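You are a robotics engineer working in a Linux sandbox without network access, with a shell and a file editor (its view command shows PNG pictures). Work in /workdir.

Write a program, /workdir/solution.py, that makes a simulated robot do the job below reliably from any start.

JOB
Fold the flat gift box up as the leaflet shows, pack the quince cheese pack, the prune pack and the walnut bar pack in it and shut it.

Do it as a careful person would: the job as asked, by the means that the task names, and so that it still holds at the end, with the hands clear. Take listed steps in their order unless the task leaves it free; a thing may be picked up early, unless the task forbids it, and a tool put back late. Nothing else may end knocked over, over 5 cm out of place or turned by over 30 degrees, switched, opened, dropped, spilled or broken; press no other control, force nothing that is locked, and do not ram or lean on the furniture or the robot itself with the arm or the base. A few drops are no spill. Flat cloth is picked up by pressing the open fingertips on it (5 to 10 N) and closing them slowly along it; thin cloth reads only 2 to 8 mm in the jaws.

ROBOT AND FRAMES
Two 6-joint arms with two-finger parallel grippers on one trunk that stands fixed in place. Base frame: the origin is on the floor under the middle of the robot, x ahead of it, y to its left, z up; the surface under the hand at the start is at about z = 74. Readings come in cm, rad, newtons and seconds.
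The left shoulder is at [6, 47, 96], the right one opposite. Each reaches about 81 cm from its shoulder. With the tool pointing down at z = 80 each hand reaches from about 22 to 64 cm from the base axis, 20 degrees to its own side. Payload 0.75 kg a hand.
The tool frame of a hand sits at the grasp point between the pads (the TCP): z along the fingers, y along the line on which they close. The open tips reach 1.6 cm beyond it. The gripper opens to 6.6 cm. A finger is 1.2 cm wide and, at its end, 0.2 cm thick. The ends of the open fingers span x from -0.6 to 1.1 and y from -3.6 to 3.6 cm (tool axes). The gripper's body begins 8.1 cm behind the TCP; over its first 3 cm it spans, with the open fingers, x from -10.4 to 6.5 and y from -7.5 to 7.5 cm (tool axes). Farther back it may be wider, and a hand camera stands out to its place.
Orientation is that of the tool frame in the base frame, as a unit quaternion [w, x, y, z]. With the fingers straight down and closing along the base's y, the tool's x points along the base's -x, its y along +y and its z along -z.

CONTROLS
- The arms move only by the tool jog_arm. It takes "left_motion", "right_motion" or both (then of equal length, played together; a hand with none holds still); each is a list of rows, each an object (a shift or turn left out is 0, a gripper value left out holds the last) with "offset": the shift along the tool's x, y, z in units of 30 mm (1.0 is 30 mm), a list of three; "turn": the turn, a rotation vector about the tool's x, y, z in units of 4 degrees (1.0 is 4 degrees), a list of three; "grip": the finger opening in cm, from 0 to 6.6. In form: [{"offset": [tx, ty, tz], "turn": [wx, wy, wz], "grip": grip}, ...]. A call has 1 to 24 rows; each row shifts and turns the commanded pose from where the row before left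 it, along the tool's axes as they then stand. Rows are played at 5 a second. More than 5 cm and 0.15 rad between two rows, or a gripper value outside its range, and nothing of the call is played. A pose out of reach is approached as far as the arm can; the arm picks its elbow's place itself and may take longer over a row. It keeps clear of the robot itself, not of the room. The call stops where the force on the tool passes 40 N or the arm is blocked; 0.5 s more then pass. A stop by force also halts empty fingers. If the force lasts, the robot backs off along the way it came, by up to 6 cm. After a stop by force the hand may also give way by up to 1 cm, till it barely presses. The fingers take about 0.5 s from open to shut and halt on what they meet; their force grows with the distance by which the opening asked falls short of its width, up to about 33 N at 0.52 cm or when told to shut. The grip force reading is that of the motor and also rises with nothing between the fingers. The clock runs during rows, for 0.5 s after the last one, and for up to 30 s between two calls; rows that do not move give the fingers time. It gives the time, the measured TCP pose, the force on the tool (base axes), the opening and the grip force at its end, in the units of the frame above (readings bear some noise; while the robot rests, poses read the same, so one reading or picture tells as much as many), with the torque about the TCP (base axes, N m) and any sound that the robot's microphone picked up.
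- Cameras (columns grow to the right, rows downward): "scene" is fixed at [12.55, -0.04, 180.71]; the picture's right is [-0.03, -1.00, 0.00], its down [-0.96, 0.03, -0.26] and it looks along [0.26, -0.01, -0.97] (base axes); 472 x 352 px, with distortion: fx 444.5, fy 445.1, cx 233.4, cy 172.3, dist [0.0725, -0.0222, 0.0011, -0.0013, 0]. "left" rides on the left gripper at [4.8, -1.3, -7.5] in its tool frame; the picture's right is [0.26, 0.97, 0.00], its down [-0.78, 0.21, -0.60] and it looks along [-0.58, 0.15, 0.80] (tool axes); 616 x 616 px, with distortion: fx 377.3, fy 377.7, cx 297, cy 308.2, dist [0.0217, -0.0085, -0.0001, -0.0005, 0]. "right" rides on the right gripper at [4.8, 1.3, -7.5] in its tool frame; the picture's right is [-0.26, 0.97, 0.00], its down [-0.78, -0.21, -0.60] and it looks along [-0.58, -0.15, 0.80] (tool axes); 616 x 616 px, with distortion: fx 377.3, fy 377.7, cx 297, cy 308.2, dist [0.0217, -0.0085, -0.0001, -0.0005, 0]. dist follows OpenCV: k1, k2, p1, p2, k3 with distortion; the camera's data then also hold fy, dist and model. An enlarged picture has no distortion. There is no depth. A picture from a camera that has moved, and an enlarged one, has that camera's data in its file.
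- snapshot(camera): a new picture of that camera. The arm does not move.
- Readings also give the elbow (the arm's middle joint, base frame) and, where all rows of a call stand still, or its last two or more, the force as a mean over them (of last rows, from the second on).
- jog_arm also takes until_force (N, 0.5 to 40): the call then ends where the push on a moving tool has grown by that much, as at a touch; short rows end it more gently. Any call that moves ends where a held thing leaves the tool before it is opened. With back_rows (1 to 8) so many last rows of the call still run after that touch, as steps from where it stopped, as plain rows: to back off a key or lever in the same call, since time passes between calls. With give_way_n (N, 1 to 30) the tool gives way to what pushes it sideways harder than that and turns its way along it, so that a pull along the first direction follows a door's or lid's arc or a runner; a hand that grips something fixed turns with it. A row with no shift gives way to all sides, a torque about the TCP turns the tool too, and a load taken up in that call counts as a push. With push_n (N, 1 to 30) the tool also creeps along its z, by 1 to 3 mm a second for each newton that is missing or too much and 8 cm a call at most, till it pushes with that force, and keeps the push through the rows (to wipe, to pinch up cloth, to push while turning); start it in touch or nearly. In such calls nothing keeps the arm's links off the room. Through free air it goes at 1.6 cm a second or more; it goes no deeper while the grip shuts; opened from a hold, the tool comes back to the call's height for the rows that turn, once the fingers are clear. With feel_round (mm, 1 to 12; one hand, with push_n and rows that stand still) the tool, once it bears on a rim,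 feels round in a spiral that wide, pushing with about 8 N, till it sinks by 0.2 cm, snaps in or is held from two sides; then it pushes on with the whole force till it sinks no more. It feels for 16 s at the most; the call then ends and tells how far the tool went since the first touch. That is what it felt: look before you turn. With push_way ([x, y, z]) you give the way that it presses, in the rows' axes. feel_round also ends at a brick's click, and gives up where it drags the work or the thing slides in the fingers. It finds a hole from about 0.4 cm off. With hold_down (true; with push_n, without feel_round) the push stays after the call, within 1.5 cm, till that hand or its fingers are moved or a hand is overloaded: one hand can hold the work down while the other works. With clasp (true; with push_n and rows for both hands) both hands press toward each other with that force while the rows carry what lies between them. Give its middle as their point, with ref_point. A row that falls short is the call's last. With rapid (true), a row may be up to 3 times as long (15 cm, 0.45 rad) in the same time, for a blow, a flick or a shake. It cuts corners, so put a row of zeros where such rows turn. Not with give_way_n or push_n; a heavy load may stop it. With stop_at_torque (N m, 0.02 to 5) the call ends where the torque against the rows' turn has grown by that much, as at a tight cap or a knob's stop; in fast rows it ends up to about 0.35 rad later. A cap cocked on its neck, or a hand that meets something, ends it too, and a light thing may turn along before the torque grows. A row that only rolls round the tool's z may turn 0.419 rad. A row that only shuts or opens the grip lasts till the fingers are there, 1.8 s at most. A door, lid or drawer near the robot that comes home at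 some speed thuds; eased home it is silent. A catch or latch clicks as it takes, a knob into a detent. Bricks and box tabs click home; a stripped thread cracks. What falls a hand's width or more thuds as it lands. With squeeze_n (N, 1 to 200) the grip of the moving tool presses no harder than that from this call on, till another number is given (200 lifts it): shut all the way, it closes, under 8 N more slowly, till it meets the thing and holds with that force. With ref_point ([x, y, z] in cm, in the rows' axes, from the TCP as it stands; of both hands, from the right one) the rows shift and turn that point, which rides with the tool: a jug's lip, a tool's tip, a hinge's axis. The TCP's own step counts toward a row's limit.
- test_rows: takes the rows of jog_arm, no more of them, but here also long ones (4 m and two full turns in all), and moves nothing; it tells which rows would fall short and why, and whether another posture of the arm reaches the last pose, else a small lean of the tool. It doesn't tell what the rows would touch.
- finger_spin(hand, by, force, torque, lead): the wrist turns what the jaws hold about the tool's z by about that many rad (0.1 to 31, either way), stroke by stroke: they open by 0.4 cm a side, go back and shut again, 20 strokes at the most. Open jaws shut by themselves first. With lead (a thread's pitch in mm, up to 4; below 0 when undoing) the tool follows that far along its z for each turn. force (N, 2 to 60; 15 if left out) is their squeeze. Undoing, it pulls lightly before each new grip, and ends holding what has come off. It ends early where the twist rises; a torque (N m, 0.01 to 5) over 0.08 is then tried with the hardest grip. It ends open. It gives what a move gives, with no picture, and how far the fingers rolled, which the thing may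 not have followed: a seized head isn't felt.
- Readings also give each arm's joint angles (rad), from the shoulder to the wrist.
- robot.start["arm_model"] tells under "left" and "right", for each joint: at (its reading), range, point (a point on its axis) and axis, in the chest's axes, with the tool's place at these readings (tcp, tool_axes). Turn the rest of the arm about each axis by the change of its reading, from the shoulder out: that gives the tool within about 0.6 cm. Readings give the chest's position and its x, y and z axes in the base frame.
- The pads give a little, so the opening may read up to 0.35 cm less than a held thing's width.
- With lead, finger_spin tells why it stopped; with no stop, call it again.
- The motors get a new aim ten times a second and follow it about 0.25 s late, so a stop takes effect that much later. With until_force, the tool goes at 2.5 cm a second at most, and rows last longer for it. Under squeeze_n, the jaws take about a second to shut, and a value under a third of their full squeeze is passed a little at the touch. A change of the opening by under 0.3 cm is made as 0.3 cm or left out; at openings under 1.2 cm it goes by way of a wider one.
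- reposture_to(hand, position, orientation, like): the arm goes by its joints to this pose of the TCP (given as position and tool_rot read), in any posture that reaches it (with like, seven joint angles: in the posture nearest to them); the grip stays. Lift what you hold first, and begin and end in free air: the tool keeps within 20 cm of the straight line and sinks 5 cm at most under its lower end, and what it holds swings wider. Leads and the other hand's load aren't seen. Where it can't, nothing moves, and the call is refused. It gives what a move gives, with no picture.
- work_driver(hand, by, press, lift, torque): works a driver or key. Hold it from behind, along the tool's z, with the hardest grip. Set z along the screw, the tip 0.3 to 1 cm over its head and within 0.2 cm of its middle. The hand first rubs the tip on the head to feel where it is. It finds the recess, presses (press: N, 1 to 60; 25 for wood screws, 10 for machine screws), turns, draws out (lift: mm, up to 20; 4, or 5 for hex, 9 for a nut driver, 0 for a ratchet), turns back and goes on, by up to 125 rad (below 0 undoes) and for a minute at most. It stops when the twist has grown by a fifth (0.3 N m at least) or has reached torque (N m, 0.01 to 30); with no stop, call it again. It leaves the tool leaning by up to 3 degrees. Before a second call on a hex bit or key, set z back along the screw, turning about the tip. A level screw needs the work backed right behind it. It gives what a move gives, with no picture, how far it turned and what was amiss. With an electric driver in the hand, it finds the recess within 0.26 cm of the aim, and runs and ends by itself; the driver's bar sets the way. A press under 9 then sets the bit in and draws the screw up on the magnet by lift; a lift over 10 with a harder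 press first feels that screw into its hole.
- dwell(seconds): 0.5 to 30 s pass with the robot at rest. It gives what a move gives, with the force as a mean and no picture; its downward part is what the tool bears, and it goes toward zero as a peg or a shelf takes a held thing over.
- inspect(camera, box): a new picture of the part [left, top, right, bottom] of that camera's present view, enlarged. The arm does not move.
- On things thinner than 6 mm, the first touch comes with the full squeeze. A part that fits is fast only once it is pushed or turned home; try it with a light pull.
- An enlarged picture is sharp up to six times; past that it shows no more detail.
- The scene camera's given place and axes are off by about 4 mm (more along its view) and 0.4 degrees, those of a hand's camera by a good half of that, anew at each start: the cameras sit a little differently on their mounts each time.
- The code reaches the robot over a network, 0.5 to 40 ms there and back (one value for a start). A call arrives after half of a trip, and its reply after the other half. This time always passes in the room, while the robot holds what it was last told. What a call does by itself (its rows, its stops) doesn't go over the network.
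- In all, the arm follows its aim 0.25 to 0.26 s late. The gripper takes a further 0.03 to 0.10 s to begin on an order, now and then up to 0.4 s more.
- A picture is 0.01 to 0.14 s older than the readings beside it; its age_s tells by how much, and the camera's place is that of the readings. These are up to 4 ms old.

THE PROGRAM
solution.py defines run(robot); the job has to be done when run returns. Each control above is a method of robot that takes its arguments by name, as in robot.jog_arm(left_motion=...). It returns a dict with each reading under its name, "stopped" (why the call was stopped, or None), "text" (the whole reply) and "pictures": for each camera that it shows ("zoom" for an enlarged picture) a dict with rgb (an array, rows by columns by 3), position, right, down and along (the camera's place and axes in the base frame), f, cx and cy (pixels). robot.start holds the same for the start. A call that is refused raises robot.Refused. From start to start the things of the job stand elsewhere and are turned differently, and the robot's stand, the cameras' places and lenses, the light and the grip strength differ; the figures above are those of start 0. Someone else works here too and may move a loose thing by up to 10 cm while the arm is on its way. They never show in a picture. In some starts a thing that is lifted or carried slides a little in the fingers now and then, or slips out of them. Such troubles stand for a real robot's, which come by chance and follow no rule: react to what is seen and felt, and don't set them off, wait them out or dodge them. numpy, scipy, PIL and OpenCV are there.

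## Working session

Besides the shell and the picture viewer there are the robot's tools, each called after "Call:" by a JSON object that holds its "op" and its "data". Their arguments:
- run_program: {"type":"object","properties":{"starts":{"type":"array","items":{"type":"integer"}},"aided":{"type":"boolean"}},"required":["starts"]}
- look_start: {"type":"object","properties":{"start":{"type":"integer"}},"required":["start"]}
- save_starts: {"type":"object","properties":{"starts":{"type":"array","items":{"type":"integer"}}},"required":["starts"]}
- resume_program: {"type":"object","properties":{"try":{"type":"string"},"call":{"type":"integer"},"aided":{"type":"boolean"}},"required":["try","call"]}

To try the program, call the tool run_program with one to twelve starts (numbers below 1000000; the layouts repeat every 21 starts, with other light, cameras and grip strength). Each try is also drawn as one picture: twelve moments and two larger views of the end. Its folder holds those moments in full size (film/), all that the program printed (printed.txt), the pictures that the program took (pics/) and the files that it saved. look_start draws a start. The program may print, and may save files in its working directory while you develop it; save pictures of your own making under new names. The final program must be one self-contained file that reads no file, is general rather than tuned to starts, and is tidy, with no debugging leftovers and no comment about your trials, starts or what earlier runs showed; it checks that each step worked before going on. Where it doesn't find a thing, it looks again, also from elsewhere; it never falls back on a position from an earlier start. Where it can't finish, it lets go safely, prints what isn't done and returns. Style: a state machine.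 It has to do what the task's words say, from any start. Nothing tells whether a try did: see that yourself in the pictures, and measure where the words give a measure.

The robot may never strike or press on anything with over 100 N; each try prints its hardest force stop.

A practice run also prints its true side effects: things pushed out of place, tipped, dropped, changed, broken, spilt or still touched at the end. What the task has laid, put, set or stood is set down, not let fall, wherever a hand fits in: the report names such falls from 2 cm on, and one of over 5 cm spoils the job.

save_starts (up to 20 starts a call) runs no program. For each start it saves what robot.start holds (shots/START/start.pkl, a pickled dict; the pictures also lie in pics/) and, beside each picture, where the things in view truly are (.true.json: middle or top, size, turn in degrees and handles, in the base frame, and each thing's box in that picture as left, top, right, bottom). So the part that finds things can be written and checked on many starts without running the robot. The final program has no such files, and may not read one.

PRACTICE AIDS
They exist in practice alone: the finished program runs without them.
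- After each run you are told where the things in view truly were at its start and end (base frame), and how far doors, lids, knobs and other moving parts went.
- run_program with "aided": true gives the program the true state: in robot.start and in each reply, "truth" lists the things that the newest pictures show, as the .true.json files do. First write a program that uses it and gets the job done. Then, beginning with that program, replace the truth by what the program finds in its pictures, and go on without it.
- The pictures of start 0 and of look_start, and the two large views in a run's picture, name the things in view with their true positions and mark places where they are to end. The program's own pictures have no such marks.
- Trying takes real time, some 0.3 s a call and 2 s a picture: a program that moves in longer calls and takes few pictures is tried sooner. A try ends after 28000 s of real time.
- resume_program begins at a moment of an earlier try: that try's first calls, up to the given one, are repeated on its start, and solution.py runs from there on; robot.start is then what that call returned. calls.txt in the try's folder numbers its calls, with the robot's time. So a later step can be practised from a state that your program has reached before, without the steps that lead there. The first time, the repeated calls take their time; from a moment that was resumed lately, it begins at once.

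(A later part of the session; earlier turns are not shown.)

Call:
{"op": "run_program", "data": {"starts": [1,3,4,5,7,9,12,13,16,18,19,20], "aided": true}}

```text
start 1: the program ran to its end; ended at 810 s after 389 calls; force stops 0; side effects: none; picture: runs/045_start1/film.png
truly, at the start (base frame, cm): flat gift box middle [32.6, 11.4, 74.1], turned -22.0 degrees; quince cheese pack middle [25.2, -10.7, 75.1], turned -13.0 degrees; flat gift box inside top [32.7, 11.5, 74.3], turned -22.0 degrees; prune pack middle [47.1, -12.9, 75.1], turned -25.0 degrees; walnut bar pack middle [43.2, -27.1, 75.0], turned 34.0 degrees; flat gift box right side middle [43.0, 7.1, 74.1], turned to 0.0 degrees (shut 90.0, open 0.0); flat gift box front wall middle [28.2, 0.5, 74.1], turned to -0.0 degrees (shut 90.0, open 0.0); flat gift box back wall middle [37.1, 22.2, 74.1], turned to -0.0 degrees (shut 90.0, open 0.0); flat gift box left side middle [22.3, 15.6, 74.1], turned to 0.0 degrees (shut 90.0, open 0.0); flat gift box wall top middle [27.1, -2.2, 74.1], turned to -0.0 degrees (shut 90.0, open 0.0); flat gift box right front ear middle [38.5, -3.8, 74.1], turned to -0.0 degrees (shut 90.0, open 0.0); flat gift box right back ear middle [47.4, 17.9, 74.1], turned to 0.0 degrees (shut 90.0, open 0.0); flat gift box left front ear middle [17.8, 4.8, 74.1], turned to -0.0 degrees (shut 90.0, open 0.0); flat gift box inner wall middle [26.0, -4.8, 74.1], turned to 0.0 degrees (shut 90.0, open 0.0); flat gift box left back ear middle [26.7, 26.4, 74.1], turned to 0.0 degrees (shut 90.0, open 0.0); flat gift box lid middle [41.4, 32.5, 74.1], turned to 0.0 degrees (shut 90.0, open 0.0)
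truly, at the end (base frame, cm): flat gift box middle [35.4, 10.0, 74.1], turned 4.0 degrees; quince cheese pack middle [28.4, -28.5, 75.1], turned -12.0 degrees; flat gift box inside top [35.4, 10.1, 74.3], turned 4.0 degrees; prune pack middle [53.1, -29.1, 75.1], turned -24.0 degrees; walnut bar pack middle [42.7, -28.9, 75.0], turned 33.0 degrees; flat gift box inner wall middle [36.3, -3.8, 78.5], turned to 50.3 degrees (shut 90.0, open 0.0); flat gift box left front ear middle [30.1, 0.4, 76.9], turned to 83.6 degrees (shut 90.0, open 0.0); flat gift box front wall middle [36.1, -1.6, 74.8], turned to 15.3 degrees (shut 90.0, open 0.0); flat gift box wall top middle [36.3, -4.3, 75.8], turned to 39.7 degrees (shut 90.0, open 0.0); flat gift box right front ear middle [42.0, 1.1, 76.9], turned to 80.6 degrees (shut 90.0, open 0.0); flat gift box left side middle [26.5, 9.4, 76.7], turned to 85.7 degrees (shut 90.0, open 0.0); flat gift box right side middle [44.2, 10.6, 76.7], turned to 85.3 degrees (shut 90.0, open 0.0); flat gift box left back ear middle [28.8, 18.7, 76.9], turned to 82.5 degrees (shut 90.0, open 0.0); flat gift box right back ear middle [40.8, 19.5, 76.9], turned to 82.6 degrees (shut 90.0, open 0.0); flat gift box back wall middle [34.6, 21.7, 74.1], turned to -0.0 degrees (shut 90.0, open 0.0); flat gift box lid flap middle [33.1, 43.6, 74.2], turned to 0.4 degrees (shut 90.0, open 0.0)
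truly, parts that move: flat gift box right side turns from 90 (shut) to 0 (open) degrees: 0 at the start, 0 to 143.5 on the way, 85.3 at the end; flat gift box front wall turns from 90 (shut) to 0 (open) degrees: -0 at the start, -0.1 to 90 on the way, 15.3 at the end; flat gift box back wall turns from 90 (shut) to 0 (open) degrees: -0 at the start, -0.7 to 0.5 on the way, -0 at the end; flat gift box left side turns from 90 (shut) to 0 (open) degrees: 0 at the start, 0 to 144.2 on the way, 85.7 at the end; flat gift box wall top turns from 90 (shut) to 0 (open) degrees: -0 at the start, -1.2 to 96.1 on the way, 39.7 at the end; flat gift box right front ear turns from 90 (shut) to 0 (open) degrees: -0 at the start, -20.2 to 143 on the way, 80.6 at the end; flat gift box right back ear turns from 90 (shut) to 0 (open) degrees: 0 at the start, -20.1 to 141.1 on the way, 82.6 at the end; flat gift box left front ear turns from 90 (shut) to 0 (open) degrees: -0 at the start, -22.4 to 142.7 on the way, 83.6 at the end
Not done: the step "back_up" and all after it, since the double wall is not between the fingers.

start 3: the program ran to its end; ended at 1282 s after 580 calls; force stops 0; side effects: none; picture: runs/045_start3/film.png
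truly, at the start (base frame, cm): flat gift box middle [39.6, 4.9, 74.1], turned -27.0 degrees; quince cheese pack middle [40.3, -20.4, 75.1], turned -167.0 degrees; flat gift box inside top [39.7, 5.1, 74.3], turned -27.0 degrees; prune pack middle [28.4, -23.5, 75.1], turned -88.0 degrees; walnut bar pack middle [48.8, -29.6, 75.0], turned -5.0 degrees; flat gift box left side middle [29.6, 10.0, 74.1], turned to 0.0 degrees (shut 90.0, open 0.0); flat gift box front wall middle [34.3, -5.5, 74.1], turned to -0.0 degrees (shut 90.0, open 0.0); flat gift box left front ear middle [24.3, -0.5, 74.1], turned to -0.0 degrees (shut 90.0, open 0.0); flat gift box back wall middle [44.9, 15.4, 74.1], turned to -0.0 degrees (shut 90.0, open 0.0); flat gift box left back ear middle [34.9, 20.4, 74.1], turned to 0.0 degrees (shut 90.0, open 0.0); flat gift box wall top middle [33.0, -8.1, 74.1], turned to -0.0 degrees (shut 90.0, open 0.0); flat gift box right side middle [49.6, -0.2, 74.1], turned to 0.0 degrees (shut 90.0, open 0.0); flat gift box inner wall middle [31.7, -10.7, 74.1], turned to 0.0 degrees (shut 90.0, open 0.0); flat gift box right front ear middle [44.3, -10.6, 74.1], turned to -0.0 degrees (shut 90.0, open 0.0); flat gift box right back ear middle [54.8, 10.3, 74.1], turned to 0.0 degrees (shut 90.0, open 0.0); flat gift box lid middle [49.9, 25.4, 74.1], turned to 0.0 degrees (shut 90.0, open 0.0)
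truly, at the end (base frame, cm): flat gift box middle [38.1, -5.4, 74.1], turned -4.0 degrees; flat gift box wall top middle [37.5, -14.2, 79.3], turned to 79.8 degrees (shut 90.0, open 0.0); flat gift box left front ear middle [31.7, -13.8, 76.7], turned to 89.6 degrees (shut 90.0, open 0.0); flat gift box front wall middle [37.4, -14.6, 76.7], turned to 89.5 degrees (shut 90.0, open 0.0); flat gift box lid flap middle [37.5, -13.4, 77.7], turned to 88.6 degrees (shut 90.0, open 0.0); flat gift box inner wall middle [37.5, -13.9, 76.9], turned to 99.2 degrees (shut 90.0, open 0.0); flat gift box lid middle [38.2, -4.7, 79.5], turned to 90.7 degrees (shut 90.0, open 0.0); flat gift box left lid wing middle [29.9, -4.5, 77.5], turned to 88.7 degrees (shut 90.0, open 0.0); flat gift box left side middle [29.5, -4.7, 76.7], turned to 89.1 degrees (shut 90.0, open 0.0); flat gift box left back ear middle [33.0, 3.9, 76.7], turned to 89.5 degrees (shut 90.0, open 0.0)
truly, parts that move: flat gift box left side turns from 90 (shut) to 0 (open) degrees: 0 at the start, 0 to 146.7 on the way, 89.1 at the end; flat gift box front wall turns from 90 (shut) to 0 (open) degrees: -0 at the start, -0.1 to 90.7 on the way, 89.5 at the end; flat gift box left front ear turns from 90 (shut) to 0 (open) degrees: -0 at the start, -27.9 to 142.3 on the way, 89.6 at the end; flat gift box back wall turns from 90 (shut) to 0 (open) degrees: -0 at the start, -2.2 to 90.5 on the way, 87.4 at the end; flat gift box left back ear turns from 90 (shut) to 0 (open) degrees: 0 at the start, -27.9 to 142.1 on the way, 89.5 at the end; flat gift box wall top turns from 90 (shut) to 0 (open) degrees: -0 at the start, -0 to 95.9 on the way, 79.8 at the end; flat gift box right side turns from 90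 (shut) to 0 (open) degrees: 0 at the start, 0 to 148.3 on the way, 89.1 at the end; flat gift box inner wall turns from 90 (shut) to 0 (open) degrees: 0 at the start, 0 to 109.5 on the way, 99.2 at the end
The box is folded, packed and shut.

start 4: the program ran to its end; ended at 367 s after 183 calls; force stops 5, the hardest at 40 N; side effects: none; picture: runs/045_start4/film.png
truly, at the start (base frame, cm): flat gift box middle [33.0, 15.4, 74.1], turned -26.0 degrees; quince cheese pack middle [25.8, -31.3, 75.1], turned 14.0 degrees; flat gift box inside top [33.1, 15.6, 74.3], turned -26.0 degrees; prune pack middle [28.7, -18.6, 75.1], turned -90.0 degrees; walnut bar pack middle [42.6, -15.8, 75.0], turned -29.0 degrees; flat gift box front wall middle [27.8, 4.9, 74.1], turned to -0.0 degrees (shut 90.0, open 0.0); flat gift box right side middle [43.1, 10.5, 74.1], turned to 0.0 degrees (shut 90.0, open 0.0); flat gift box right front ear middle [37.9, -0.1, 74.1], turned to -0.0 degrees (shut 90.0, open 0.0); flat gift box wall top middle [26.5, 2.3, 74.1], turned to -0.0 degrees (shut 90.0, open 0.0); flat gift box inner wall middle [25.3, -0.2, 74.1], turned to 0.0 degrees (shut 90.0, open 0.0); flat gift box left side middle [22.9, 20.4, 74.1], turned to 0.0 degrees (shut 90.0, open 0.0); flat gift box left front ear middle [17.8, 9.8, 74.1], turned to -0.0 degrees (shut 90.0, open 0.0); flat gift box back wall middle [38.2, 25.9, 74.1], turned to -0.0 degrees (shut 90.0, open 0.0); flat gift box right back ear middle [48.2, 20.9, 74.1], turned to 0.0 degrees (shut 90.0, open 0.0); flat gift box left back ear middle [28.1, 30.8, 74.1], turned to 0.0 degrees (shut 90.0, open 0.0); flat gift box lid middle [43.1, 36.0, 74.1], turned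 to 0.0 degrees (shut 90.0, open 0.0)
truly, at the end (base frame, cm): flat gift box middle [34.3, 8.1, 74.2], turned 4.0 degrees; flat gift box inside top [34.3, 8.3, 74.3], turned 4.0 degrees; prune pack middle [34.9, -28.7, 75.1], turned -92.0 degrees; walnut bar pack middle [44.6, -29.0, 75.0], turned -30.0 degrees; flat gift box lid middle [32.8, 31.0, 74.1], turned to 0.0 degrees (shut 90.0, open 0.0); flat gift box right side middle [42.8, 8.7, 76.7], turned to 94.4 degrees (shut 90.0, open 0.0); flat gift box left lid wing middle [22.6, 30.7, 74.2], turned to 0.4 degrees (shut 90.0, open 0.0); flat gift box front wall middle [35.1, -3.6, 74.2], turned to 0.0 degrees (shut 90.0, open 0.0); flat gift box back wall middle [33.6, 19.8, 74.2], turned to -0.0 degrees (shut 90.0, open 0.0); flat gift box left side middle [23.1, 7.4, 74.2], turned to 0.2 degrees (shut 90.0, open 0.0); flat gift box right lid wing middle [43.0, 32.0, 74.2], turned to 0.7 degrees (shut 90.0, open 0.0); flat gift box lid flap middle [32.1, 41.7, 74.2], turned to 0.6 degrees (shut 90.0, open 0.0); flat gift box wall top middle [35.3, -6.5, 74.2], turned to -0.0 degrees (shut 90.0, open 0.0); flat gift box right front ear middle [45.4, -2.2, 76.8], turned to -40.4 degrees (shut 90.0, open 0.0); flat gift box left front ear middle [23.9, -4.4, 74.2], turned to 0.0 degrees (shut 90.0, open 0.0); flat gift box left back ear middle [22.4, 19.0, 74.2], turned to 0.1 degrees (shut 90.0, open 0.0)
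truly, parts that move: flat gift box front wall turns from 90 (shut) to 0 (open) degrees: -0 at the start, -0 to 0.1 on the way, 0 at the end; flat gift box right side turns from 90 (shut) to 0 (open) degrees: 0 at the start, 0 to 159.4 on the way, 94.4 at the end; flat gift box right front ear turns from 90 (shut) to 0 (open) degrees: -0 at the start, -73.5 to -0 on the way, -40.4 at the end; flat gift box wall top turns from 90 (shut) to 0 (open) degrees: -0 at the start, -0 to -0 on the way, -0 at the end; flat gift box inner wall turns from 90 (shut) to 0 (open) degrees: 0 at the start, 0 to 0 on the way, -0 at the end; flat gift box left side turns from 90 (shut) to 0 (open) degrees: 0 at the start, 0 to 0.3 on the way, 0.2 at the end; flat gift box left front ear turns from 90 (shut) to 0 (open) degrees: -0 at the start, -0 to -0 on the way, 0 at the end; flat gift box back wall turns from 90 (shut) to 0 (open) degrees: -0 at the start, -0.1 to 0.2 on the way, -0 at the end
Not done: the step "sides" and all after it, since stopped in row 5 (left hand): the force on the tool passed its limit at 40 N (the readings are from after the stop); the commanded pose is now the measured one.

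start 5: the program ran to its end; ended at 782 s after 370 calls; force stops 0; side effects: none; picture: runs/045_start5/film.png
truly, at the start (base frame, cm): flat gift box middle [33.8, 5.1, 74.1], turned -8.0 degrees; quince cheese pack middle [29.9, -26.1, 75.1], turned -164.0 degrees; flat gift box inside top [33.8, 5.3, 74.3], turned -8.0 degrees; prune pack middle [32.3, -41.4, 75.1], turned -73.0 degrees; walnut bar pack middle [42.2, -21.0, 75.0], turned 80.0 degrees; flat gift box front wall middle [32.1, -6.5, 74.1], turned to -0.0 degrees (shut 90.0, open 0.0); flat gift box wall top middle [31.7, -9.3, 74.1], turned to -0.0 degrees (shut 90.0, open 0.0); flat gift box left front ear middle [21.0, -4.9, 74.1], turned to -0.0 degrees (shut 90.0, open 0.0); flat gift box left side middle [22.6, 6.7, 74.1], turned to 0.0 degrees (shut 90.0, open 0.0); flat gift box inner wall middle [31.3, -12.1, 74.1], turned to 0.0 degrees (shut 90.0, open 0.0); flat gift box right front ear middle [43.2, -8.1, 74.1], turned to -0.0 degrees (shut 90.0, open 0.0); flat gift box right side middle [44.9, 3.6, 74.1], turned to 0.0 degrees (shut 90.0, open 0.0); flat gift box back wall middle [35.4, 16.8, 74.1], turned to -0.0 degrees (shut 90.0, open 0.0); flat gift box left back ear middle [24.3, 18.3, 74.1], turned to 0.0 degrees (shut 90.0, open 0.0); flat gift box right back ear middle [46.5, 15.1, 74.1], turned to 0.0 degrees (shut 90.0, open 0.0); flat gift box lid middle [37.0, 27.9, 74.1], turned to 0.0 degrees (shut 90.0, open 0.0)
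truly, at the end (base frame, cm): flat gift box middle [34.1, -1.2, 74.1], turned 6.0 degrees; quince cheese pack middle [29.9, -26.1, 75.1], turned -164.0 degrees; flat gift box inside top [34.1, -1.0, 74.3], turned 6.0 degrees; prune pack middle [32.3, -41.4, 75.1], turned -73.0 degrees; walnut bar pack middle [42.3, -28.4, 75.0], turned 80.0 degrees; flat gift box inner wall middle [35.3, -13.9, 78.9], turned to 54.5 degrees (shut 90.0, open 0.0); flat gift box left front ear middle [29.1, -11.0, 76.9], turned to 81.1 degrees (shut 90.0, open 0.0); flat gift box front wall middle [35.2, -12.7, 75.2], turned to 23.4 degrees (shut 90.0, open 0.0); flat gift box wall top middle [35.4, -15.1, 76.5], turned to 44.2 degrees (shut 90.0, open 0.0); flat gift box right front ear middle [40.9, -9.9, 76.9], turned to 80.3 degrees (shut 90.0, open 0.0); flat gift box left side middle [25.3, -2.1, 76.7], turned to 86.2 degrees (shut 90.0, open 0.0); flat gift box right side middle [42.9, -0.3, 76.7], turned to 85.6 degrees (shut 90.0, open 0.0); flat gift box left back ear middle [27.2, 7.3, 76.9], turned to 83.2 degrees (shut 90.0, open 0.0); flat gift box lid flap middle [31.1, 29.3, 85.9], turned to -0.8 degrees (shut 90.0, open 0.0); flat gift box right back ear middle [39.2, 8.5, 76.9], turned to 83.7 degrees (shut 90.0, open 0.0); flat gift box back wall middle [32.9, 10.1, 75.4], turned to 30.3 degrees (shut 90.0, open 0.0)
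truly, parts that move: flat gift box front wall turns from 90 (shut) to 0 (open) degrees: -0 at the start, -0.1 to 90.3 on the way, 23.4 at the end; flat gift box wall top turns from 90 (shut) to 0 (open) degrees: -0 at the start, -0 to 97.5 on the way, 44.2 at the end; flat gift box left front ear turns from 90 (shut) to 0 (open) degrees: -0 at the start, -24.5 to 142.2 on the way, 81.1 at the end; flat gift box left side turns from 90 (shut) to 0 (open) degrees: 0 at the start, 0 to 145 on the way, 86.2 at the end; flat gift box inner wall turns from 90 (shut) to 0 (open) degrees: 0 at the start, 0 to 110 on the way, 54.5 at the end; flat gift box right front ear turns from 90 (shut) to 0 (open) degrees: -0 at the start, -21.6 to 142.3 on the way, 80.3 at the end; flat gift box right side turns from 90 (shut) to 0 (open) degrees: 0 at the start, 0 to 144 on the way, 85.6 at the end; flat gift box back wall turns from 90 (shut) to 0 (open) degrees: -0 at the start, -2.2 to 36.1 on the way, 30.3 at the end
Not done: the step "wings_in" and all after it, since the double wall is not between the fingers.

start 7: the program ran to its end; ended at 845 s after 402 calls; force stops 1, the hardest at 40 N; side effects: none; picture: runs/045_start7/film.png
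truly, at the start (base frame, cm): flat gift box middle [26.2, 8.6, 74.1], turned -11.0 degrees; quince cheese pack middle [26.8, -17.3, 75.1], turned 14.0 degrees; flat gift box inside top [26.3, 8.8, 74.3], turned -11.0 degrees; prune pack middle [30.2, -28.1, 75.1], turned -146.0 degrees; walnut bar pack middle [44.7, -28.8, 75.0], turned -144.0 degrees; flat gift box right side middle [37.3, 6.5, 74.1], turned to 0.0 degrees (shut 90.0, open 0.0); flat gift box right back ear middle [39.4, 18.0, 74.1], turned to 0.0 degrees (shut 90.0, open 0.0); flat gift box right front ear middle [35.0, -5.0, 74.1], turned to -0.0 degrees (shut 90.0, open 0.0); flat gift box back wall middle [28.4, 20.1, 74.1], turned to -0.0 degrees (shut 90.0, open 0.0); flat gift box front wall middle [24.0, -2.9, 74.1], turned to -0.0 degrees (shut 90.0, open 0.0); flat gift box wall top middle [23.5, -5.7, 74.1], turned to -0.0 degrees (shut 90.0, open 0.0); flat gift box left side middle [15.2, 10.7, 74.1], turned to 0.0 degrees (shut 90.0, open 0.0); flat gift box inner wall middle [23.0, -8.5, 74.1], turned to 0.0 degrees (shut 90.0, open 0.0); flat gift box left back ear middle [17.4, 22.2, 74.1], turned to 0.0 degrees (shut 90.0, open 0.0); box leaflet middle [62.3, 19.7, 87.3], turned -73.0 degrees; flat gift box right lid wing middle [40.6, 29.6, 74.1], turned to 0.0 degrees (shut 90.0, open 0.0)
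truly, at the end (base frame, cm): flat gift box middle [34.9, 6.5, 74.2], turned 5.0 degrees; quince cheese pack middle [35.6, -35.9, 75.1], turned 14.0 degrees; flat gift box inside top [34.9, 6.6, 74.3], turned 5.0 degrees; prune pack middle [30.2, -28.1, 75.1], turned -146.0 degrees; walnut bar pack middle [44.7, -28.8, 75.0], turned -144.0 degrees; flat gift box inner wall middle [36.0, -7.1, 78.6], turned to 50.4 degrees (shut 90.0, open 0.0); flat gift box left front ear middle [29.7, -3.1, 76.9], turned to 83.7 degrees (shut 90.0, open 0.0); flat gift box front wall middle [35.8, -5.1, 74.9], turned to 17.2 degrees (shut 90.0, open 0.0); flat gift box wall top middle [36.0, -7.7, 76.0], turned to 40.6 degrees (shut 90.0, open 0.0); flat gift box right front ear middle [41.6, -2.4, 77.0], turned to 79.7 degrees (shut 90.0, open 0.0); flat gift box left side middle [26.1, 5.7, 76.7], turned to 85.2 degrees (shut 90.0, open 0.0); flat gift box right side middle [43.7, 7.2, 76.7], turned to 84.8 degrees (shut 90.0, open 0.0); flat gift box left back ear middle [28.1, 15.1, 76.9], turned to 83.0 degrees (shut 90.0, open 0.0); flat gift box right back ear middle [40.2, 16.1, 76.9], turned to 83.0 degrees (shut 90.0, open 0.0); flat gift box back wall middle [34.0, 18.1, 74.2], turned to -0.0 degrees (shut 90.0, open 0.0); flat gift box lid flap middle [32.2, 40.0, 74.2], turned to 0.4 degrees (shut 90.0, open 0.0)
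truly, parts that move: flat gift box right side turns from 90 (shut) to 0 (open) degrees: 0 at the start, 0 to 142.5 on the way, 84.8 at the end; flat gift box right back ear turns from 90 (shut) to 0 (open) degrees: 0 at the start, -17.5 to 141.4 on the way, 83 at the end; flat gift box right front ear turns from 90 (shut) to 0 (open) degrees: -0 at the start, -17.6 to 142.4 on the way, 79.7 at the end; flat gift box back wall turns from 90 (shut) to 0 (open) degrees: -0 at the start, -0.9 to 0.7 on the way, -0 at the end; flat gift box front wall turns from 90 (shut) to 0 (open) degrees: -0 at the start, -0.1 to 90 on the way, 17.2 at the end; flat gift box wall top turns from 90 (shut) to 0 (open) degrees: -0 at the start, -0 to 95.7 on the way, 40.6 at the end; flat gift box left side turns from 90 (shut) to 0 (open) degrees: 0 at the start, 0 to 143.4 on the way, 85.2 at the end; flat gift box inner wall turns from 90 (shut) to 0 (open) degrees: 0 at the start, 0 to 109.5 on the way, 50.4 at the end
Not done: the step "back_up" and all after it, since the double wall is not between the fingers.

start 9: the program ran to its end; ended at 1521 s after 709 calls; force stops 1, the hardest at 54 N; side effects: none; picture: runs/045_start9/film.png
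truly, at the start (base frame, cm): flat gift box middle [46.2, 8.3, 74.1], turned -14.0 degrees; quince cheese pack middle [35.4, -18.5, 75.1], turned -65.0 degrees; flat gift box inside top [46.2, 8.5, 74.3], turned -14.0 degrees; prune pack middle [41.1, -34.3, 75.1], turned -165.0 degrees; walnut bar pack middle [49.0, -23.1, 75.0], turned 125.0 degrees; flat gift box left side middle [35.3, 11.1, 74.1], turned to 0.0 degrees (shut 90.0, open 0.0); flat gift box left front ear middle [32.4, -0.3, 74.1], turned to -0.0 degrees (shut 90.0, open 0.0); flat gift box left back ear middle [38.2, 22.4, 74.1], turned to 0.0 degrees (shut 90.0, open 0.0); flat gift box front wall middle [43.3, -3.1, 74.1], turned to -0.0 degrees (shut 90.0, open 0.0); flat gift box wall top middle [42.6, -5.9, 74.1], turned to -0.0 degrees (shut 90.0, open 0.0); flat gift box back wall middle [49.1, 19.7, 74.1], turned to -0.0 degrees (shut 90.0, open 0.0); flat gift box inner wall middle [41.9, -8.6, 74.1], turned to 0.0 degrees (shut 90.0, open 0.0); flat gift box right side middle [57.1, 5.5, 74.1], turned to 0.0 degrees (shut 90.0, open 0.0); flat gift box right front ear middle [54.1, -5.9, 74.1], turned to -0.0 degrees (shut 90.0, open 0.0); flat gift box left lid wing middle [42.1, 33.4, 74.1], turned to 0.0 degrees (shut 90.0, open 0.0); flat gift box right back ear middle [59.9, 16.8, 74.1], turned to 0.0 degrees (shut 90.0, open 0.0)
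truly, at the end (base frame, cm): flat gift box middle [37.2, -11.7, 74.1], turned -1.0 degrees; quince cheese pack middle [40.8, -6.7, 75.4], turned 89.0 degrees; flat gift box inside top [37.2, -11.5, 74.3], turned -1.0 degrees; prune pack middle [33.4, -7.4, 75.4], turned -90.0 degrees; walnut bar pack middle [40.1, -15.4, 75.3], turned 180.0 degrees; flat gift box wall top middle [37.0, -20.6, 79.3], turned to 86.5 degrees (shut 90.0, open 0.0); flat gift box front wall middle [37.0, -20.9, 76.7], turned to 89.4 degrees (shut 90.0, open 0.0); flat gift box inner wall middle [37.0, -20.2, 76.8], turned to 92.7 degrees (shut 90.0, open 0.0); flat gift box lid flap middle [37.3, -3.3, 94.9], turned to 91.6 degrees (shut 90.0, open 0.0); flat gift box left side middle [28.5, -11.6, 76.7], turned to 89.2 degrees (shut 90.0, open 0.0); flat gift box left lid wing middle [29.2, -2.1, 86.8], turned to 90.7 degrees (shut 90.0, open 0.0); flat gift box right side middle [45.9, -11.9, 76.7], turned to 89.2 degrees (shut 90.0, open 0.0); flat gift box lid middle [37.4, -0.2, 86.6], turned to 46.9 degrees (shut 90.0, open 0.0); flat gift box right lid wing middle [45.5, -2.4, 86.8], turned to 90.7 degrees (shut 90.0, open 0.0)
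truly, parts that move: flat gift box left side turns from 90 (shut) to 0 (open) degrees: 0 at the start, 0 to 148 on the way, 89.2 at the end; flat gift box left front ear turns from 90 (shut) to 0 (open) degrees: -0 at the start, -33.3 to 142.5 on the way, 89.6 at the end; flat gift box left back ear turns from 90 (shut) to 0 (open) degrees: 0 at the start, -33.2 to 141.6 on the way, 86.4 at the end; flat gift box front wall turns from 90 (shut) to 0 (open) degrees: -0 at the start, -0.1 to 90.4 on the way, 89.4 at the end; flat gift box wall top turns from 90 (shut) to 0 (open) degrees: -0 at the start, -0 to 98.2 on the way, 86.5 at the end; flat gift box back wall turns from 90 (shut) to 0 (open) degrees: -0 at the start, -2.1 to 90.5 on the way, 49.7 at the end; flat gift box inner wall turns from 90 (shut) to 0 (open) degrees: 0 at the start, 0 to 109.6 on the way, 92.7 at the end; flat gift box right side turns from 90 (shut) to 0 (open) degrees: 0 at the start, 0 to 145.7 on the way, 89.2 at the end
Not done: the step "shut_lid" and all after it, since the lid does not lie flush.

start 12: the program ran to its end; ended at 83 s after 73 calls; force stops 0; side effects: none; picture: runs/045_start12/film.png
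truly, at the start (base frame, cm): flat gift box middle [44.8, 9.1, 74.1], turned 17.0 degrees; quince cheese pack middle [26.4, -35.2, 75.1], turned -54.0 degrees; flat gift box inside top [44.7, 9.2, 74.3], turned 17.0 degrees; prune pack middle [46.2, -30.2, 75.1], turned -14.0 degrees; walnut bar pack middle [25.2, -8.9, 75.0], turned -92.0 degrees; flat gift box left side middle [34.0, 5.8, 74.1], turned to 0.0 degrees (shut 90.0, open 0.0); flat gift box left front ear middle [37.5, -5.5, 74.1], turned to -0.0 degrees (shut 90.0, open 0.0); flat gift box left back ear middle [30.6, 16.9, 74.1], turned to 0.0 degrees (shut 90.0, open 0.0); flat gift box front wall middle [48.2, -2.2, 74.1], turned to -0.0 degrees (shut 90.0, open 0.0); flat gift box wall top middle [49.1, -4.9, 74.1], turned to -0.0 degrees (shut 90.0, open 0.0); flat gift box inner wall middle [49.9, -7.6, 74.1], turned to 0.0 degrees (shut 90.0, open 0.0); flat gift box back wall middle [41.3, 20.3, 74.1], turned to -0.0 degrees (shut 90.0, open 0.0); flat gift box left lid wing middle [28.2, 28.3, 74.1], turned to 0.0 degrees (shut 90.0, open 0.0); flat gift box right side middle [55.5, 12.4, 74.1], turned to 0.0 degrees (shut 90.0, open 0.0); flat gift box right front ear middle [58.9, 1.1, 74.1], turned to -0.0 degrees (shut 90.0, open 0.0); flat gift box lid middle [38.0, 31.0, 74.1], turned to 0.0 degrees (shut 90.0, open 0.0)
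truly, at the end (base frame, cm): flat gift box middle [44.8, 9.1, 74.1], turned 17.0 degrees; quince cheese pack middle [26.4, -35.2, 75.1], turned -54.0 degrees; flat gift box inside top [44.7, 9.2, 74.3], turned 17.0 degrees; prune pack middle [46.2, -30.2, 75.1], turned -14.0 degrees; walnut bar pack middle [21.7, -0.8, 75.0], turned -91.0 degrees; flat gift box lid flap middle [34.8, 41.2, 74.1], turned to 0.0 degrees (shut 90.0, open 0.0); flat gift box left lid wing middle [28.2, 28.3, 74.1], turned to 0.0 degrees (shut 90.0, open 0.0); flat gift box lid middle [38.0, 31.0, 74.1], turned to 0.0 degrees (shut 90.0, open 0.0); flat gift box right lid wing middle [47.7, 34.3, 74.1], turned to 0.0 degrees (shut 90.0, open 0.0); flat gift box left back ear middle [30.6, 16.9, 74.1], turned to 0.0 degrees (shut 90.0, open 0.0); flat gift box back wall middle [41.3, 20.3, 74.1], turned to -0.0 degrees (shut 90.0, open 0.0); flat gift box left front ear middle [37.5, -5.5, 74.1], turned to -0.0 degrees (shut 90.0, open 0.0)
truly, parts that move: flat gift box left side turns from 90 (shut) to 0 (open) degrees: 0 at the start, 0 to 0 on the way, 0 at the end; flat gift box left front ear turns from 90 (shut) to 0 (open) degrees: -0 at the start, -0 to -0 on the way, -0 at the end; flat gift box left back ear turns from 90 (shut) to 0 (open) degrees: 0 at the start, 0 to 0 on the way, 0 at the end; flat gift box front wall turns from 90 (shut) to 0 (open) degrees: -0 at the start, -0 to -0 on the way, -0 at the end; flat gift box wall top turns from 90 (shut) to 0 (open) degrees: -0 at the start, -0 to -0 on the way, -0 at the end; flat gift box inner wall turns from 90 (shut) to 0 (open) degrees: 0 at the start, 0 to 0 on the way, 0 at the end; flat gift box back wall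 turns from 90 (shut) to 0 (open) degrees: -0 at the start, -0 to -0 on the way, -0 at the end; flat gift box left lid wing turns from 90 (shut) to 0 (open) degrees: 0 at the start, 0 to 0 on the way, 0 at the end
Not done: the step "clear" and all after it, since the walnut pack is out of reach.

start 13: the program ran to its end; ended at 1308 s after 601 calls; force stops 2, the hardest at 40 N; side effects: none; picture: runs/045_start13/film.png
truly, at the start (base frame, cm): flat gift box middle [34.7, 21.3, 74.1], turned -9.0 degrees; quince cheese pack middle [26.4, -19.4, 75.1], turned 146.0 degrees; flat gift box inside top [34.7, 21.4, 74.3], turned -9.0 degrees; prune pack middle [37.3, -14.6, 75.1], turned -95.0 degrees; walnut bar pack middle [54.0, -13.6, 75.0], turned 131.0 degrees; flat gift box inner wall middle [31.9, 4.0, 74.1], turned to 0.0 degrees (shut 90.0, open 0.0); flat gift box wall top middle [32.3, 6.8, 74.1], turned to -0.0 degrees (shut 90.0, open 0.0); flat gift box right front ear middle [43.9, 7.9, 74.1], turned to -0.0 degrees (shut 90.0, open 0.0); flat gift box front wall middle [32.8, 9.7, 74.1], turned to -0.0 degrees (shut 90.0, open 0.0); flat gift box left front ear middle [21.7, 11.5, 74.1], turned to -0.0 degrees (shut 90.0, open 0.0); flat gift box left side middle [23.6, 23.1, 74.1], turned to 0.0 degrees (shut 90.0, open 0.0); flat gift box right side middle [45.7, 19.5, 74.1], turned to 0.0 degrees (shut 90.0, open 0.0); flat gift box back wall middle [36.5, 32.8, 74.1], turned to -0.0 degrees (shut 90.0, open 0.0); flat gift box left back ear middle [25.5, 34.6, 74.1], turned to 0.0 degrees (shut 90.0, open 0.0)
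truly, at the end (base frame, cm): flat gift box wall top middle [36.1, -13.6, 79.3], turned to 86.5 degrees (shut 90.0, open 0.0); flat gift box front wall middle [36.1, -14.0, 76.7], turned to 89.4 degrees (shut 90.0, open 0.0); flat gift box inner wall middle [36.2, -13.3, 76.8], turned to 92.7 degrees (shut 90.0, open 0.0); flat gift box lid flap middle [36.2, -12.8, 76.7], turned to 85.9 degrees (shut 90.0, open 0.0); flat gift box lid middle [37.2, -4.1, 79.0], turned to 93.9 degrees (shut 90.0, open 0.0); flat gift box left side middle [28.5, -3.9, 76.7], turned to 89.6 degrees (shut 90.0, open 0.0); flat gift box left lid wing middle [29.1, -3.5, 77.0], turned to 93.5 degrees (shut 90.0, open 0.0)
truly, parts that move: flat gift box inner wall turns from 90 (shut) to 0 (open) degrees: 0 at the start, -0.1 to 105.1 on the way, 92.7 at the end; flat gift box wall top turns from 90 (shut) to 0 (open) degrees: -0 at the start, -0.3 to 97.5 on the way, 86.5 at the end; flat gift box right front ear turns from 90 (shut) to 0 (open) degrees: -0 at the start, -27.9 to 143.1 on the way, 89.6 at the end; flat gift box front wall turns from 90 (shut) to 0 (open) degrees: -0 at the start, -0.1 to 90.3 on the way, 89.4 at the end; flat gift box left front ear turns from 90 (shut) to 0 (open) degrees: -0 at the start, -25.4 to 142.3 on the way, 89.6 at the end; flat gift box left side turns from 90 (shut) to 0 (open) degrees: 0 at the start, 0 to 145.4 on the way, 89.6 at the end; flat gift box right side turns from 90 (shut) to 0 (open) degrees: 0 at the start, 0 to 146.8 on the way, 89.6 at the end; flat gift box back wall turns from 90 (shut) to 0 (open) degrees: -0 at the start, -2.1 to 90.5 on the way, 87.6 at the end
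The box is folded, packed and shut.

start 16: the program ran to its end; ended at 940 s after 436 calls; force stops 1, the hardest at 40 N; side effects: none; picture: runs/045_start16/film.png
truly, at the start (base frame, cm): flat gift box middle [50.8, 21.3, 74.1], turned -9.0 degrees; quince cheese pack middle [40.8, -30.9, 75.1], turned -174.0 degrees; flat gift box inside top [50.8, 21.5, 74.3], turned -9.0 degrees; prune pack middle [41.0, -13.5, 75.1], turned 131.0 degrees; walnut bar pack middle [57.1, -10.8, 75.0], turned 104.0 degrees; flat gift box left front ear middle [37.9, 11.5, 74.1], turned to -0.0 degrees (shut 90.0, open 0.0); flat gift box left side middle [39.7, 23.1, 74.1], turned to 0.0 degrees (shut 90.0, open 0.0); flat gift box front wall middle [48.9, 9.7, 74.1], turned to -0.0 degrees (shut 90.0, open 0.0); flat gift box wall top middle [48.5, 6.9, 74.1], turned to -0.0 degrees (shut 90.0, open 0.0); flat gift box inner wall middle [48.0, 4.1, 74.1], turned to 0.0 degrees (shut 90.0, open 0.0); flat gift box left back ear middle [41.5, 34.6, 74.1], turned to 0.0 degrees (shut 90.0, open 0.0); flat gift box back wall middle [52.6, 32.9, 74.1], turned to -0.0 degrees (shut 90.0, open 0.0); flat gift box right front ear middle [60.0, 8.0, 74.1], turned to -0.0 degrees (shut 90.0, open 0.0); flat gift box right side middle [61.9, 19.6, 74.1], turned to 0.0 degrees (shut 90.0, open 0.0); flat gift box right back ear middle [63.7, 31.1, 74.1], turned to 0.0 degrees (shut 90.0, open 0.0); flat gift box left lid wing middle [44.3, 45.9, 74.1], turned to 0.0 degrees (shut 90.0, open 0.0)
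truly, at the end (base frame, cm): flat gift box middle [40.2, 4.0, 74.1], turned 7.0 degrees; quince cheese pack middle [40.8, -30.9, 75.1], turned -174.0 degrees; flat gift box inside top [40.2, 4.1, 74.3], turned 7.0 degrees; prune pack middle [50.5, -27.1, 75.1], turned 179.0 degrees; walnut bar pack middle [54.6, -37.0, 75.0], turned 104.0 degrees; flat gift box wall top middle [41.3, -4.8, 79.3], turned to 81.6 degrees (shut 90.0, open 0.0); flat gift box inner wall middle [41.3, -4.4, 76.8], turned to 97.5 degrees (shut 90.0, open 0.0); flat gift box front wall middle [41.4, -5.2, 76.7], turned to 89.5 degrees (shut 90.0, open 0.0); flat gift box left front ear middle [35.6, -5.6, 76.8], turned to 89.6 degrees (shut 90.0, open 0.0); flat gift box right lid wing middle [46.4, 26.0, 81.3], turned to 66.1 degrees (shut 90.0, open 0.0); flat gift box lid flap middle [36.2, 34.7, 84.9], turned to -0.5 degrees (shut 90.0, open 0.0); flat gift box left side middle [31.6, 2.8, 76.7], turned to 89.0 degrees (shut 90.0, open 0.0); flat gift box right side middle [48.8, 5.1, 76.7], turned to 88.9 degrees (shut 90.0, open 0.0); flat gift box lid middle [37.4, 25.4, 79.6], turned to 18.0 degrees (shut 90.0, open 0.0); flat gift box right back ear middle [44.8, 13.8, 76.8], turned to 82.8 degrees (shut 90.0, open 0.0); flat gift box back wall middle [38.7, 15.5, 74.7], turned to 12.1 degrees (shut 90.0, open 0.0)
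truly, parts that move: flat gift box left front ear turns from 90 (shut) to 0 (open) degrees: -0 at the start, -28.1 to 143.2 on the way, 89.6 at the end; flat gift box left side turns from 90 (shut) to 0 (open) degrees: 0 at the start, 0 to 146.9 on the way, 89 at the end; flat gift box front wall turns from 90 (shut) to 0 (open) degrees: -0 at the start, -0.1 to 90.5 on the way, 89.5 at the end; flat gift box wall top turns from 90 (shut) to 0 (open) degrees: -0 at the start, -0 to 91.9 on the way, 81.6 at the end; flat gift box inner wall turns from 90 (shut) to 0 (open) degrees: 0 at the start, 0 to 104.3 on the way, 97.5 at the end; flat gift box left back ear turns from 90 (shut) to 0 (open) degrees: 0 at the start, -28.1 to 141.5 on the way, 83.1 at the end; flat gift box back wall turns from 90 (shut) to 0 (open) degrees: -0 at the start, -2.2 to 14.2 on the way, 12.1 at the end; flat gift box right front ear turns from 90 (shut) to 0 (open) degrees: -0 at the start, -14.2 to 142 on the way, 89.6 at the end
Not done: the step "wings_in" and all after it, since the card is not between the fingers.

start 18: the program ran to its end; ended at 490 s after 229 calls; force stops 0; side effects: none; picture: runs/045_start18/film.png
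truly, at the start (base frame, cm): flat gift box middle [36.9, 8.2, 74.1], turned 2.0 degrees; quince cheese pack middle [35.8, -31.6, 75.1], turned -73.0 degrees; flat gift box inside top [36.9, 8.4, 74.3], turned 2.0 degrees; prune pack middle [28.4, -18.6, 75.1], turned -156.0 degrees; walnut bar pack middle [44.8, -29.8, 75.0], turned -92.0 degrees; flat gift box left side middle [25.7, 7.8, 74.1], turned to 0.0 degrees (shut 90.0, open 0.0); flat gift box left front ear middle [26.1, -3.9, 74.1], turned to -0.0 degrees (shut 90.0, open 0.0); flat gift box front wall middle [37.3, -3.5, 74.1], turned to -0.0 degrees (shut 90.0, open 0.0); flat gift box wall top middle [37.4, -6.4, 74.1], turned to -0.0 degrees (shut 90.0, open 0.0); flat gift box left back ear middle [25.3, 19.5, 74.1], turned to 0.0 degrees (shut 90.0, open 0.0); flat gift box inner wall middle [37.5, -9.2, 74.1], turned to 0.0 degrees (shut 90.0, open 0.0); flat gift box back wall middle [36.5, 19.9, 74.1], turned to -0.0 degrees (shut 90.0, open 0.0); flat gift box right side middle [48.1, 8.6, 74.1], turned to 0.0 degrees (shut 90.0, open 0.0); flat gift box right front ear middle [48.5, -3.2, 74.1], turned to -0.0 degrees (shut 90.0, open 0.0); flat gift box right back ear middle [47.7, 20.3, 74.1], turned to 0.0 degrees (shut 90.0, open 0.0); flat gift box left lid wing middle [25.9, 31.1, 74.1], turned to 0.0 degrees (shut 90.0, open 0.0)
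truly, at the end (base frame, cm): flat gift box middle [34.6, 4.3, 74.2], turned 1.0 degrees; quince cheese pack middle [35.8, -31.6, 75.1], turned -73.0 degrees; flat gift box inside top [34.6, 4.4, 74.3], turned 1.0 degrees; prune pack middle [28.4, -39.2, 75.1], turned -157.0 degrees; flat gift box right front ear middle [45.0, -7.1, 76.5], turned to -21.8 degrees (shut 90.0, open 0.0); flat gift box back wall middle [34.4, 16.0, 74.1], turned to -0.0 degrees (shut 90.0, open 0.0); flat gift box left side middle [25.5, 4.1, 76.7], turned to 80.6 degrees (shut 90.0, open 0.0); flat gift box left back ear middle [25.0, 15.7, 76.6], turned to -7.8 degrees (shut 90.0, open 0.0); flat gift box front wall middle [34.8, -7.5, 74.2], turned to 0.0 degrees (shut 90.0, open 0.0); flat gift box wall top middle [34.9, -10.3, 74.2], turned to -0.0 degrees (shut 90.0, open 0.0); flat gift box right side middle [43.7, 4.4, 76.7], turned to 80.4 degrees (shut 90.0, open 0.0); flat gift box inner wall middle [34.9, -13.2, 74.2], turned to -0.0 degrees (shut 90.0, open 0.0); flat gift box right back ear middle [44.8, 15.8, 76.4], turned to -28.6 degrees (shut 90.0, open 0.0); flat gift box left front ear middle [25.4, -7.6, 76.6], turned to -7.9 degrees (shut 90.0, open 0.0); flat gift box lid middle [34.2, 27.2, 74.1], turned to 0.0 degrees (shut 90.0, open 0.0); flat gift box left lid wing middle [24.0, 27.3, 74.2], turned to 0.5 degrees (shut 90.0, open 0.0)
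truly, parts that move: flat gift box left side turns from 90 (shut) to 0 (open) degrees: 0 at the start, 0 to 143.7 on the way, 80.6 at the end; flat gift box left front ear turns from 90 (shut) to 0 (open) degrees: -0 at the start, -20.8 to -0 on the way, -7.9 at the end; flat gift box front wall turns from 90 (shut) to 0 (open) degrees: -0 at the start, -0 to 0.1 on the way, 0 at the end; flat gift box wall top turns from 90 (shut) to 0 (open) degrees: -0 at the start, -0 to -0 on the way, -0 at the end; flat gift box left back ear turns from 90 (shut) to 0 (open) degrees: 0 at the start, -20.8 to 0 on the way, -7.8 at the end; flat gift box inner wall turns from 90 (shut) to 0 (open) degrees: 0 at the start, 0 to 0 on the way, -0 at the end; flat gift box back wall turns from 90 (shut) to 0 (open) degrees: -0 at the start, -0.1 to 0.2 on the way, -0 at the end; flat gift box right side turns from 90 (shut) to 0 (open) degrees: 0 at the start, 0 to 156 on the way, 80.4 at the end
Not done: the step "ears" and all after it, since the card is not between the fingers.

start 19: the program ran to its end; ended at 1202 s after 556 calls; force stops 1, the hardest at 40 N; side effects: none; picture: runs/045_start19/film.png
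truly, at the start (base frame, cm): flat gift box middle [33.7, 0.7, 74.1], turned -8.0 degrees; quince cheese pack middle [36.8, -26.0, 75.1], turned 161.0 degrees; flat gift box inside top [33.7, 0.9, 74.3], turned -8.0 degrees; prune pack middle [25.8, -24.1, 75.1], turned 44.0 degrees; walnut bar pack middle [55.1, -28.4, 75.0], turned -42.0 degrees; flat gift box back wall middle [35.3, 12.3, 74.1], turned to -0.0 degrees (shut 90.0, open 0.0); flat gift box right side middle [44.8, -0.8, 74.1], turned to 0.0 degrees (shut 90.0, open 0.0); flat gift box inner wall middle [31.3, -16.6, 74.1], turned to 0.0 degrees (shut 90.0, open 0.0); flat gift box left side middle [22.6, 2.2, 74.1], turned to 0.0 degrees (shut 90.0, open 0.0); flat gift box right back ear middle [46.3, 10.8, 74.1], turned to 0.0 degrees (shut 90.0, open 0.0); flat gift box front wall middle [32.1, -10.9, 74.1], turned to -0.0 degrees (shut 90.0, open 0.0); flat gift box left back ear middle [24.1, 13.8, 74.1], turned to 0.0 degrees (shut 90.0, open 0.0); flat gift box wall top middle [31.7, -13.8, 74.1], turned to -0.0 degrees (shut 90.0, open 0.0); flat gift box right front ear middle [43.2, -12.4, 74.1], turned to -0.0 degrees (shut 90.0, open 0.0); flat gift box left front ear middle [21.0, -9.4, 74.1], turned to -0.0 degrees (shut 90.0, open 0.0); flat gift box lid middle [36.8, 23.4, 74.1], turned to 0.0 degrees (shut 90.0, open 0.0)
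truly, at the end (base frame, cm): flat gift box middle [38.7, -4.9, 74.1], turned -5.0 degrees; flat gift box wall top middle [37.9, -13.7, 79.3], turned to 80.0 degrees (shut 90.0, open 0.0); flat gift box front wall middle [37.8, -14.1, 76.7], turned to 89.5 degrees (shut 90.0, open 0.0); flat gift box left back ear middle [33.7, 4.4, 76.7], turned to 89.7 degrees (shut 90.0, open 0.0); flat gift box inner wall middle [37.9, -13.4, 76.9], turned to 99.1 degrees (shut 90.0, open 0.0); flat gift box lid flap middle [37.9, -12.9, 76.9], turned to 86.6 degrees (shut 90.0, open 0.0); flat gift box back wall middle [39.5, 4.3, 76.7], turned to 87.6 degrees (shut 90.0, open 0.0); flat gift box lid middle [38.7, -4.2, 79.1], turned to 93.2 degrees (shut 90.0, open 0.0); flat gift box left lid wing middle [30.6, -3.8, 77.1], turned to 90.9 degrees (shut 90.0, open 0.0); flat gift box left side middle [30.0, -4.1, 76.7], turned to 89.4 degrees (shut 90.0, open 0.0)
truly, parts that move: flat gift box back wall turns from 90 (shut) to 0 (open) degrees: -0 at the start, -2.2 to 90.5 on the way, 87.6 at the end; flat gift box right side turns from 90 (shut) to 0 (open) degrees: 0 at the start, 0 to 147.5 on the way, 89.4 at the end; flat gift box inner wall turns from 90 (shut) to 0 (open) degrees: 0 at the start, 0 to 110.2 on the way, 99.1 at the end; flat gift box left side turns from 90 (shut) to 0 (open) degrees: 0 at the start, 0 to 146.7 on the way, 89.4 at the end; flat gift box right back ear turns from 90 (shut) to 0 (open) degrees: 0 at the start, -30.6 to 141.7 on the way, 90 at the end; flat gift box front wall turns from 90 (shut) to 0 (open) degrees: -0 at the start, -0.1 to 90.4 on the way, 89.5 at the end; flat gift box left back ear turns from 90 (shut) to 0 (open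) degrees: 0 at the start, -27.9 to 142 on the way, 89.7 at the end; flat gift box wall top turns from 90 (shut) to 0 (open) degrees: -0 at the start, -0 to 97.2 on the way, 80 at the end
The box is folded, packed and shut.

start 20: the program ran to its end; ended at 1368 s after 609 calls; force stops 1, the hardest at 40 N; side effects: none; picture: runs/045_start20/film.png
truly, at the start (base frame, cm): flat gift box middle [40.3, 4.9, 74.1], turned -25.0 degrees; quince cheese pack middle [48.0, -30.5, 75.1], turned 119.0 degrees; flat gift box inside top [40.4, 5.1, 74.3], turned -25.0 degrees; prune pack middle [27.6, -31.6, 75.1], turned -82.0 degrees; walnut bar pack middle [38.8, -40.8, 75.0], turned 23.0 degrees; flat gift box left side middle [30.1, 9.6, 74.1], turned to 0.0 degrees (shut 90.0, open 0.0); flat gift box front wall middle [35.4, -5.7, 74.1], turned to -0.0 degrees (shut 90.0, open 0.0); flat gift box left front ear middle [25.2, -1.1, 74.1], turned to -0.0 degrees (shut 90.0, open 0.0); flat gift box wall top middle [34.2, -8.3, 74.1], turned to -0.0 degrees (shut 90.0, open 0.0); flat gift box inner wall middle [33.0, -10.9, 74.1], turned to 0.0 degrees (shut 90.0, open 0.0); flat gift box back wall middle [45.2, 15.6, 74.1], turned to -0.0 degrees (shut 90.0, open 0.0); flat gift box right side middle [50.5, 0.3, 74.1], turned to 0.0 degrees (shut 90.0, open 0.0); flat gift box left back ear middle [35.0, 20.2, 74.1], turned to 0.0 degrees (shut 90.0, open 0.0); flat gift box right front ear middle [45.6, -10.4, 74.1], turned to -0.0 degrees (shut 90.0, open 0.0); flat gift box right back ear middle [55.4, 10.9, 74.1], turned to 0.0 degrees (shut 90.0, open 0.0); flat gift box lid middle [49.9, 25.8, 74.1], turned to 0.0 degrees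 (shut 90.0, open 0.0)
truly, at the end (base frame, cm): flat gift box middle [39.9, -7.9, 74.1], turned -4.0 degrees; flat gift box inside top [39.9, -7.8, 74.3], turned -4.0 degrees; flat gift box wall top middle [39.3, -16.8, 79.3], turned to 84.8 degrees (shut 90.0, open 0.0); flat gift box front wall middle [39.3, -17.1, 76.7], turned to 89.5 degrees (shut 90.0, open 0.0); flat gift box inner wall middle [39.3, -16.4, 76.8], turned to 95.4 degrees (shut 90.0, open 0.0); flat gift box lid flap middle [39.4, -16.0, 76.5], turned to 84.1 degrees (shut 90.0, open 0.0)
truly, parts that move: flat gift box left side turns from 90 (shut) to 0 (open) degrees: 0 at the start, -0.1 to 146 on the way, 89.6 at the end; flat gift box front wall turns from 90 (shut) to 0 (open) degrees: -0 at the start, -0.1 to 90.5 on the way, 89.5 at the end; flat gift box left front ear turns from 90 (shut) to 0 (open) degrees: -0 at the start, -27.4 to 142.9 on the way, 89.6 at the end; flat gift box wall top turns from 90 (shut) to 0 (open) degrees: -0 at the start, -0 to 97.4 on the way, 84.8 at the end; flat gift box inner wall turns from 90 (shut) to 0 (open) degrees: 0 at the start, 0 to 110.1 on the way, 95.4 at the end; flat gift box back wall turns from 90 (shut) to 0 (open) degrees: -0 at the start, -2.2 to 90.5 on the way, 87.7 at the end; flat gift box right side turns from 90 (shut) to 0 (open) degrees: 0 at the start, 0 to 147.5 on the way, 89.6 at the end; flat gift box left back ear turns from 90 (shut) to 0 (open) degrees: 0 at the start, -27.3 to 141.8 on the way, 89.5 at the end
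Not done: the step "shut_lid" and all after it, since the lid does not lie flush.
```

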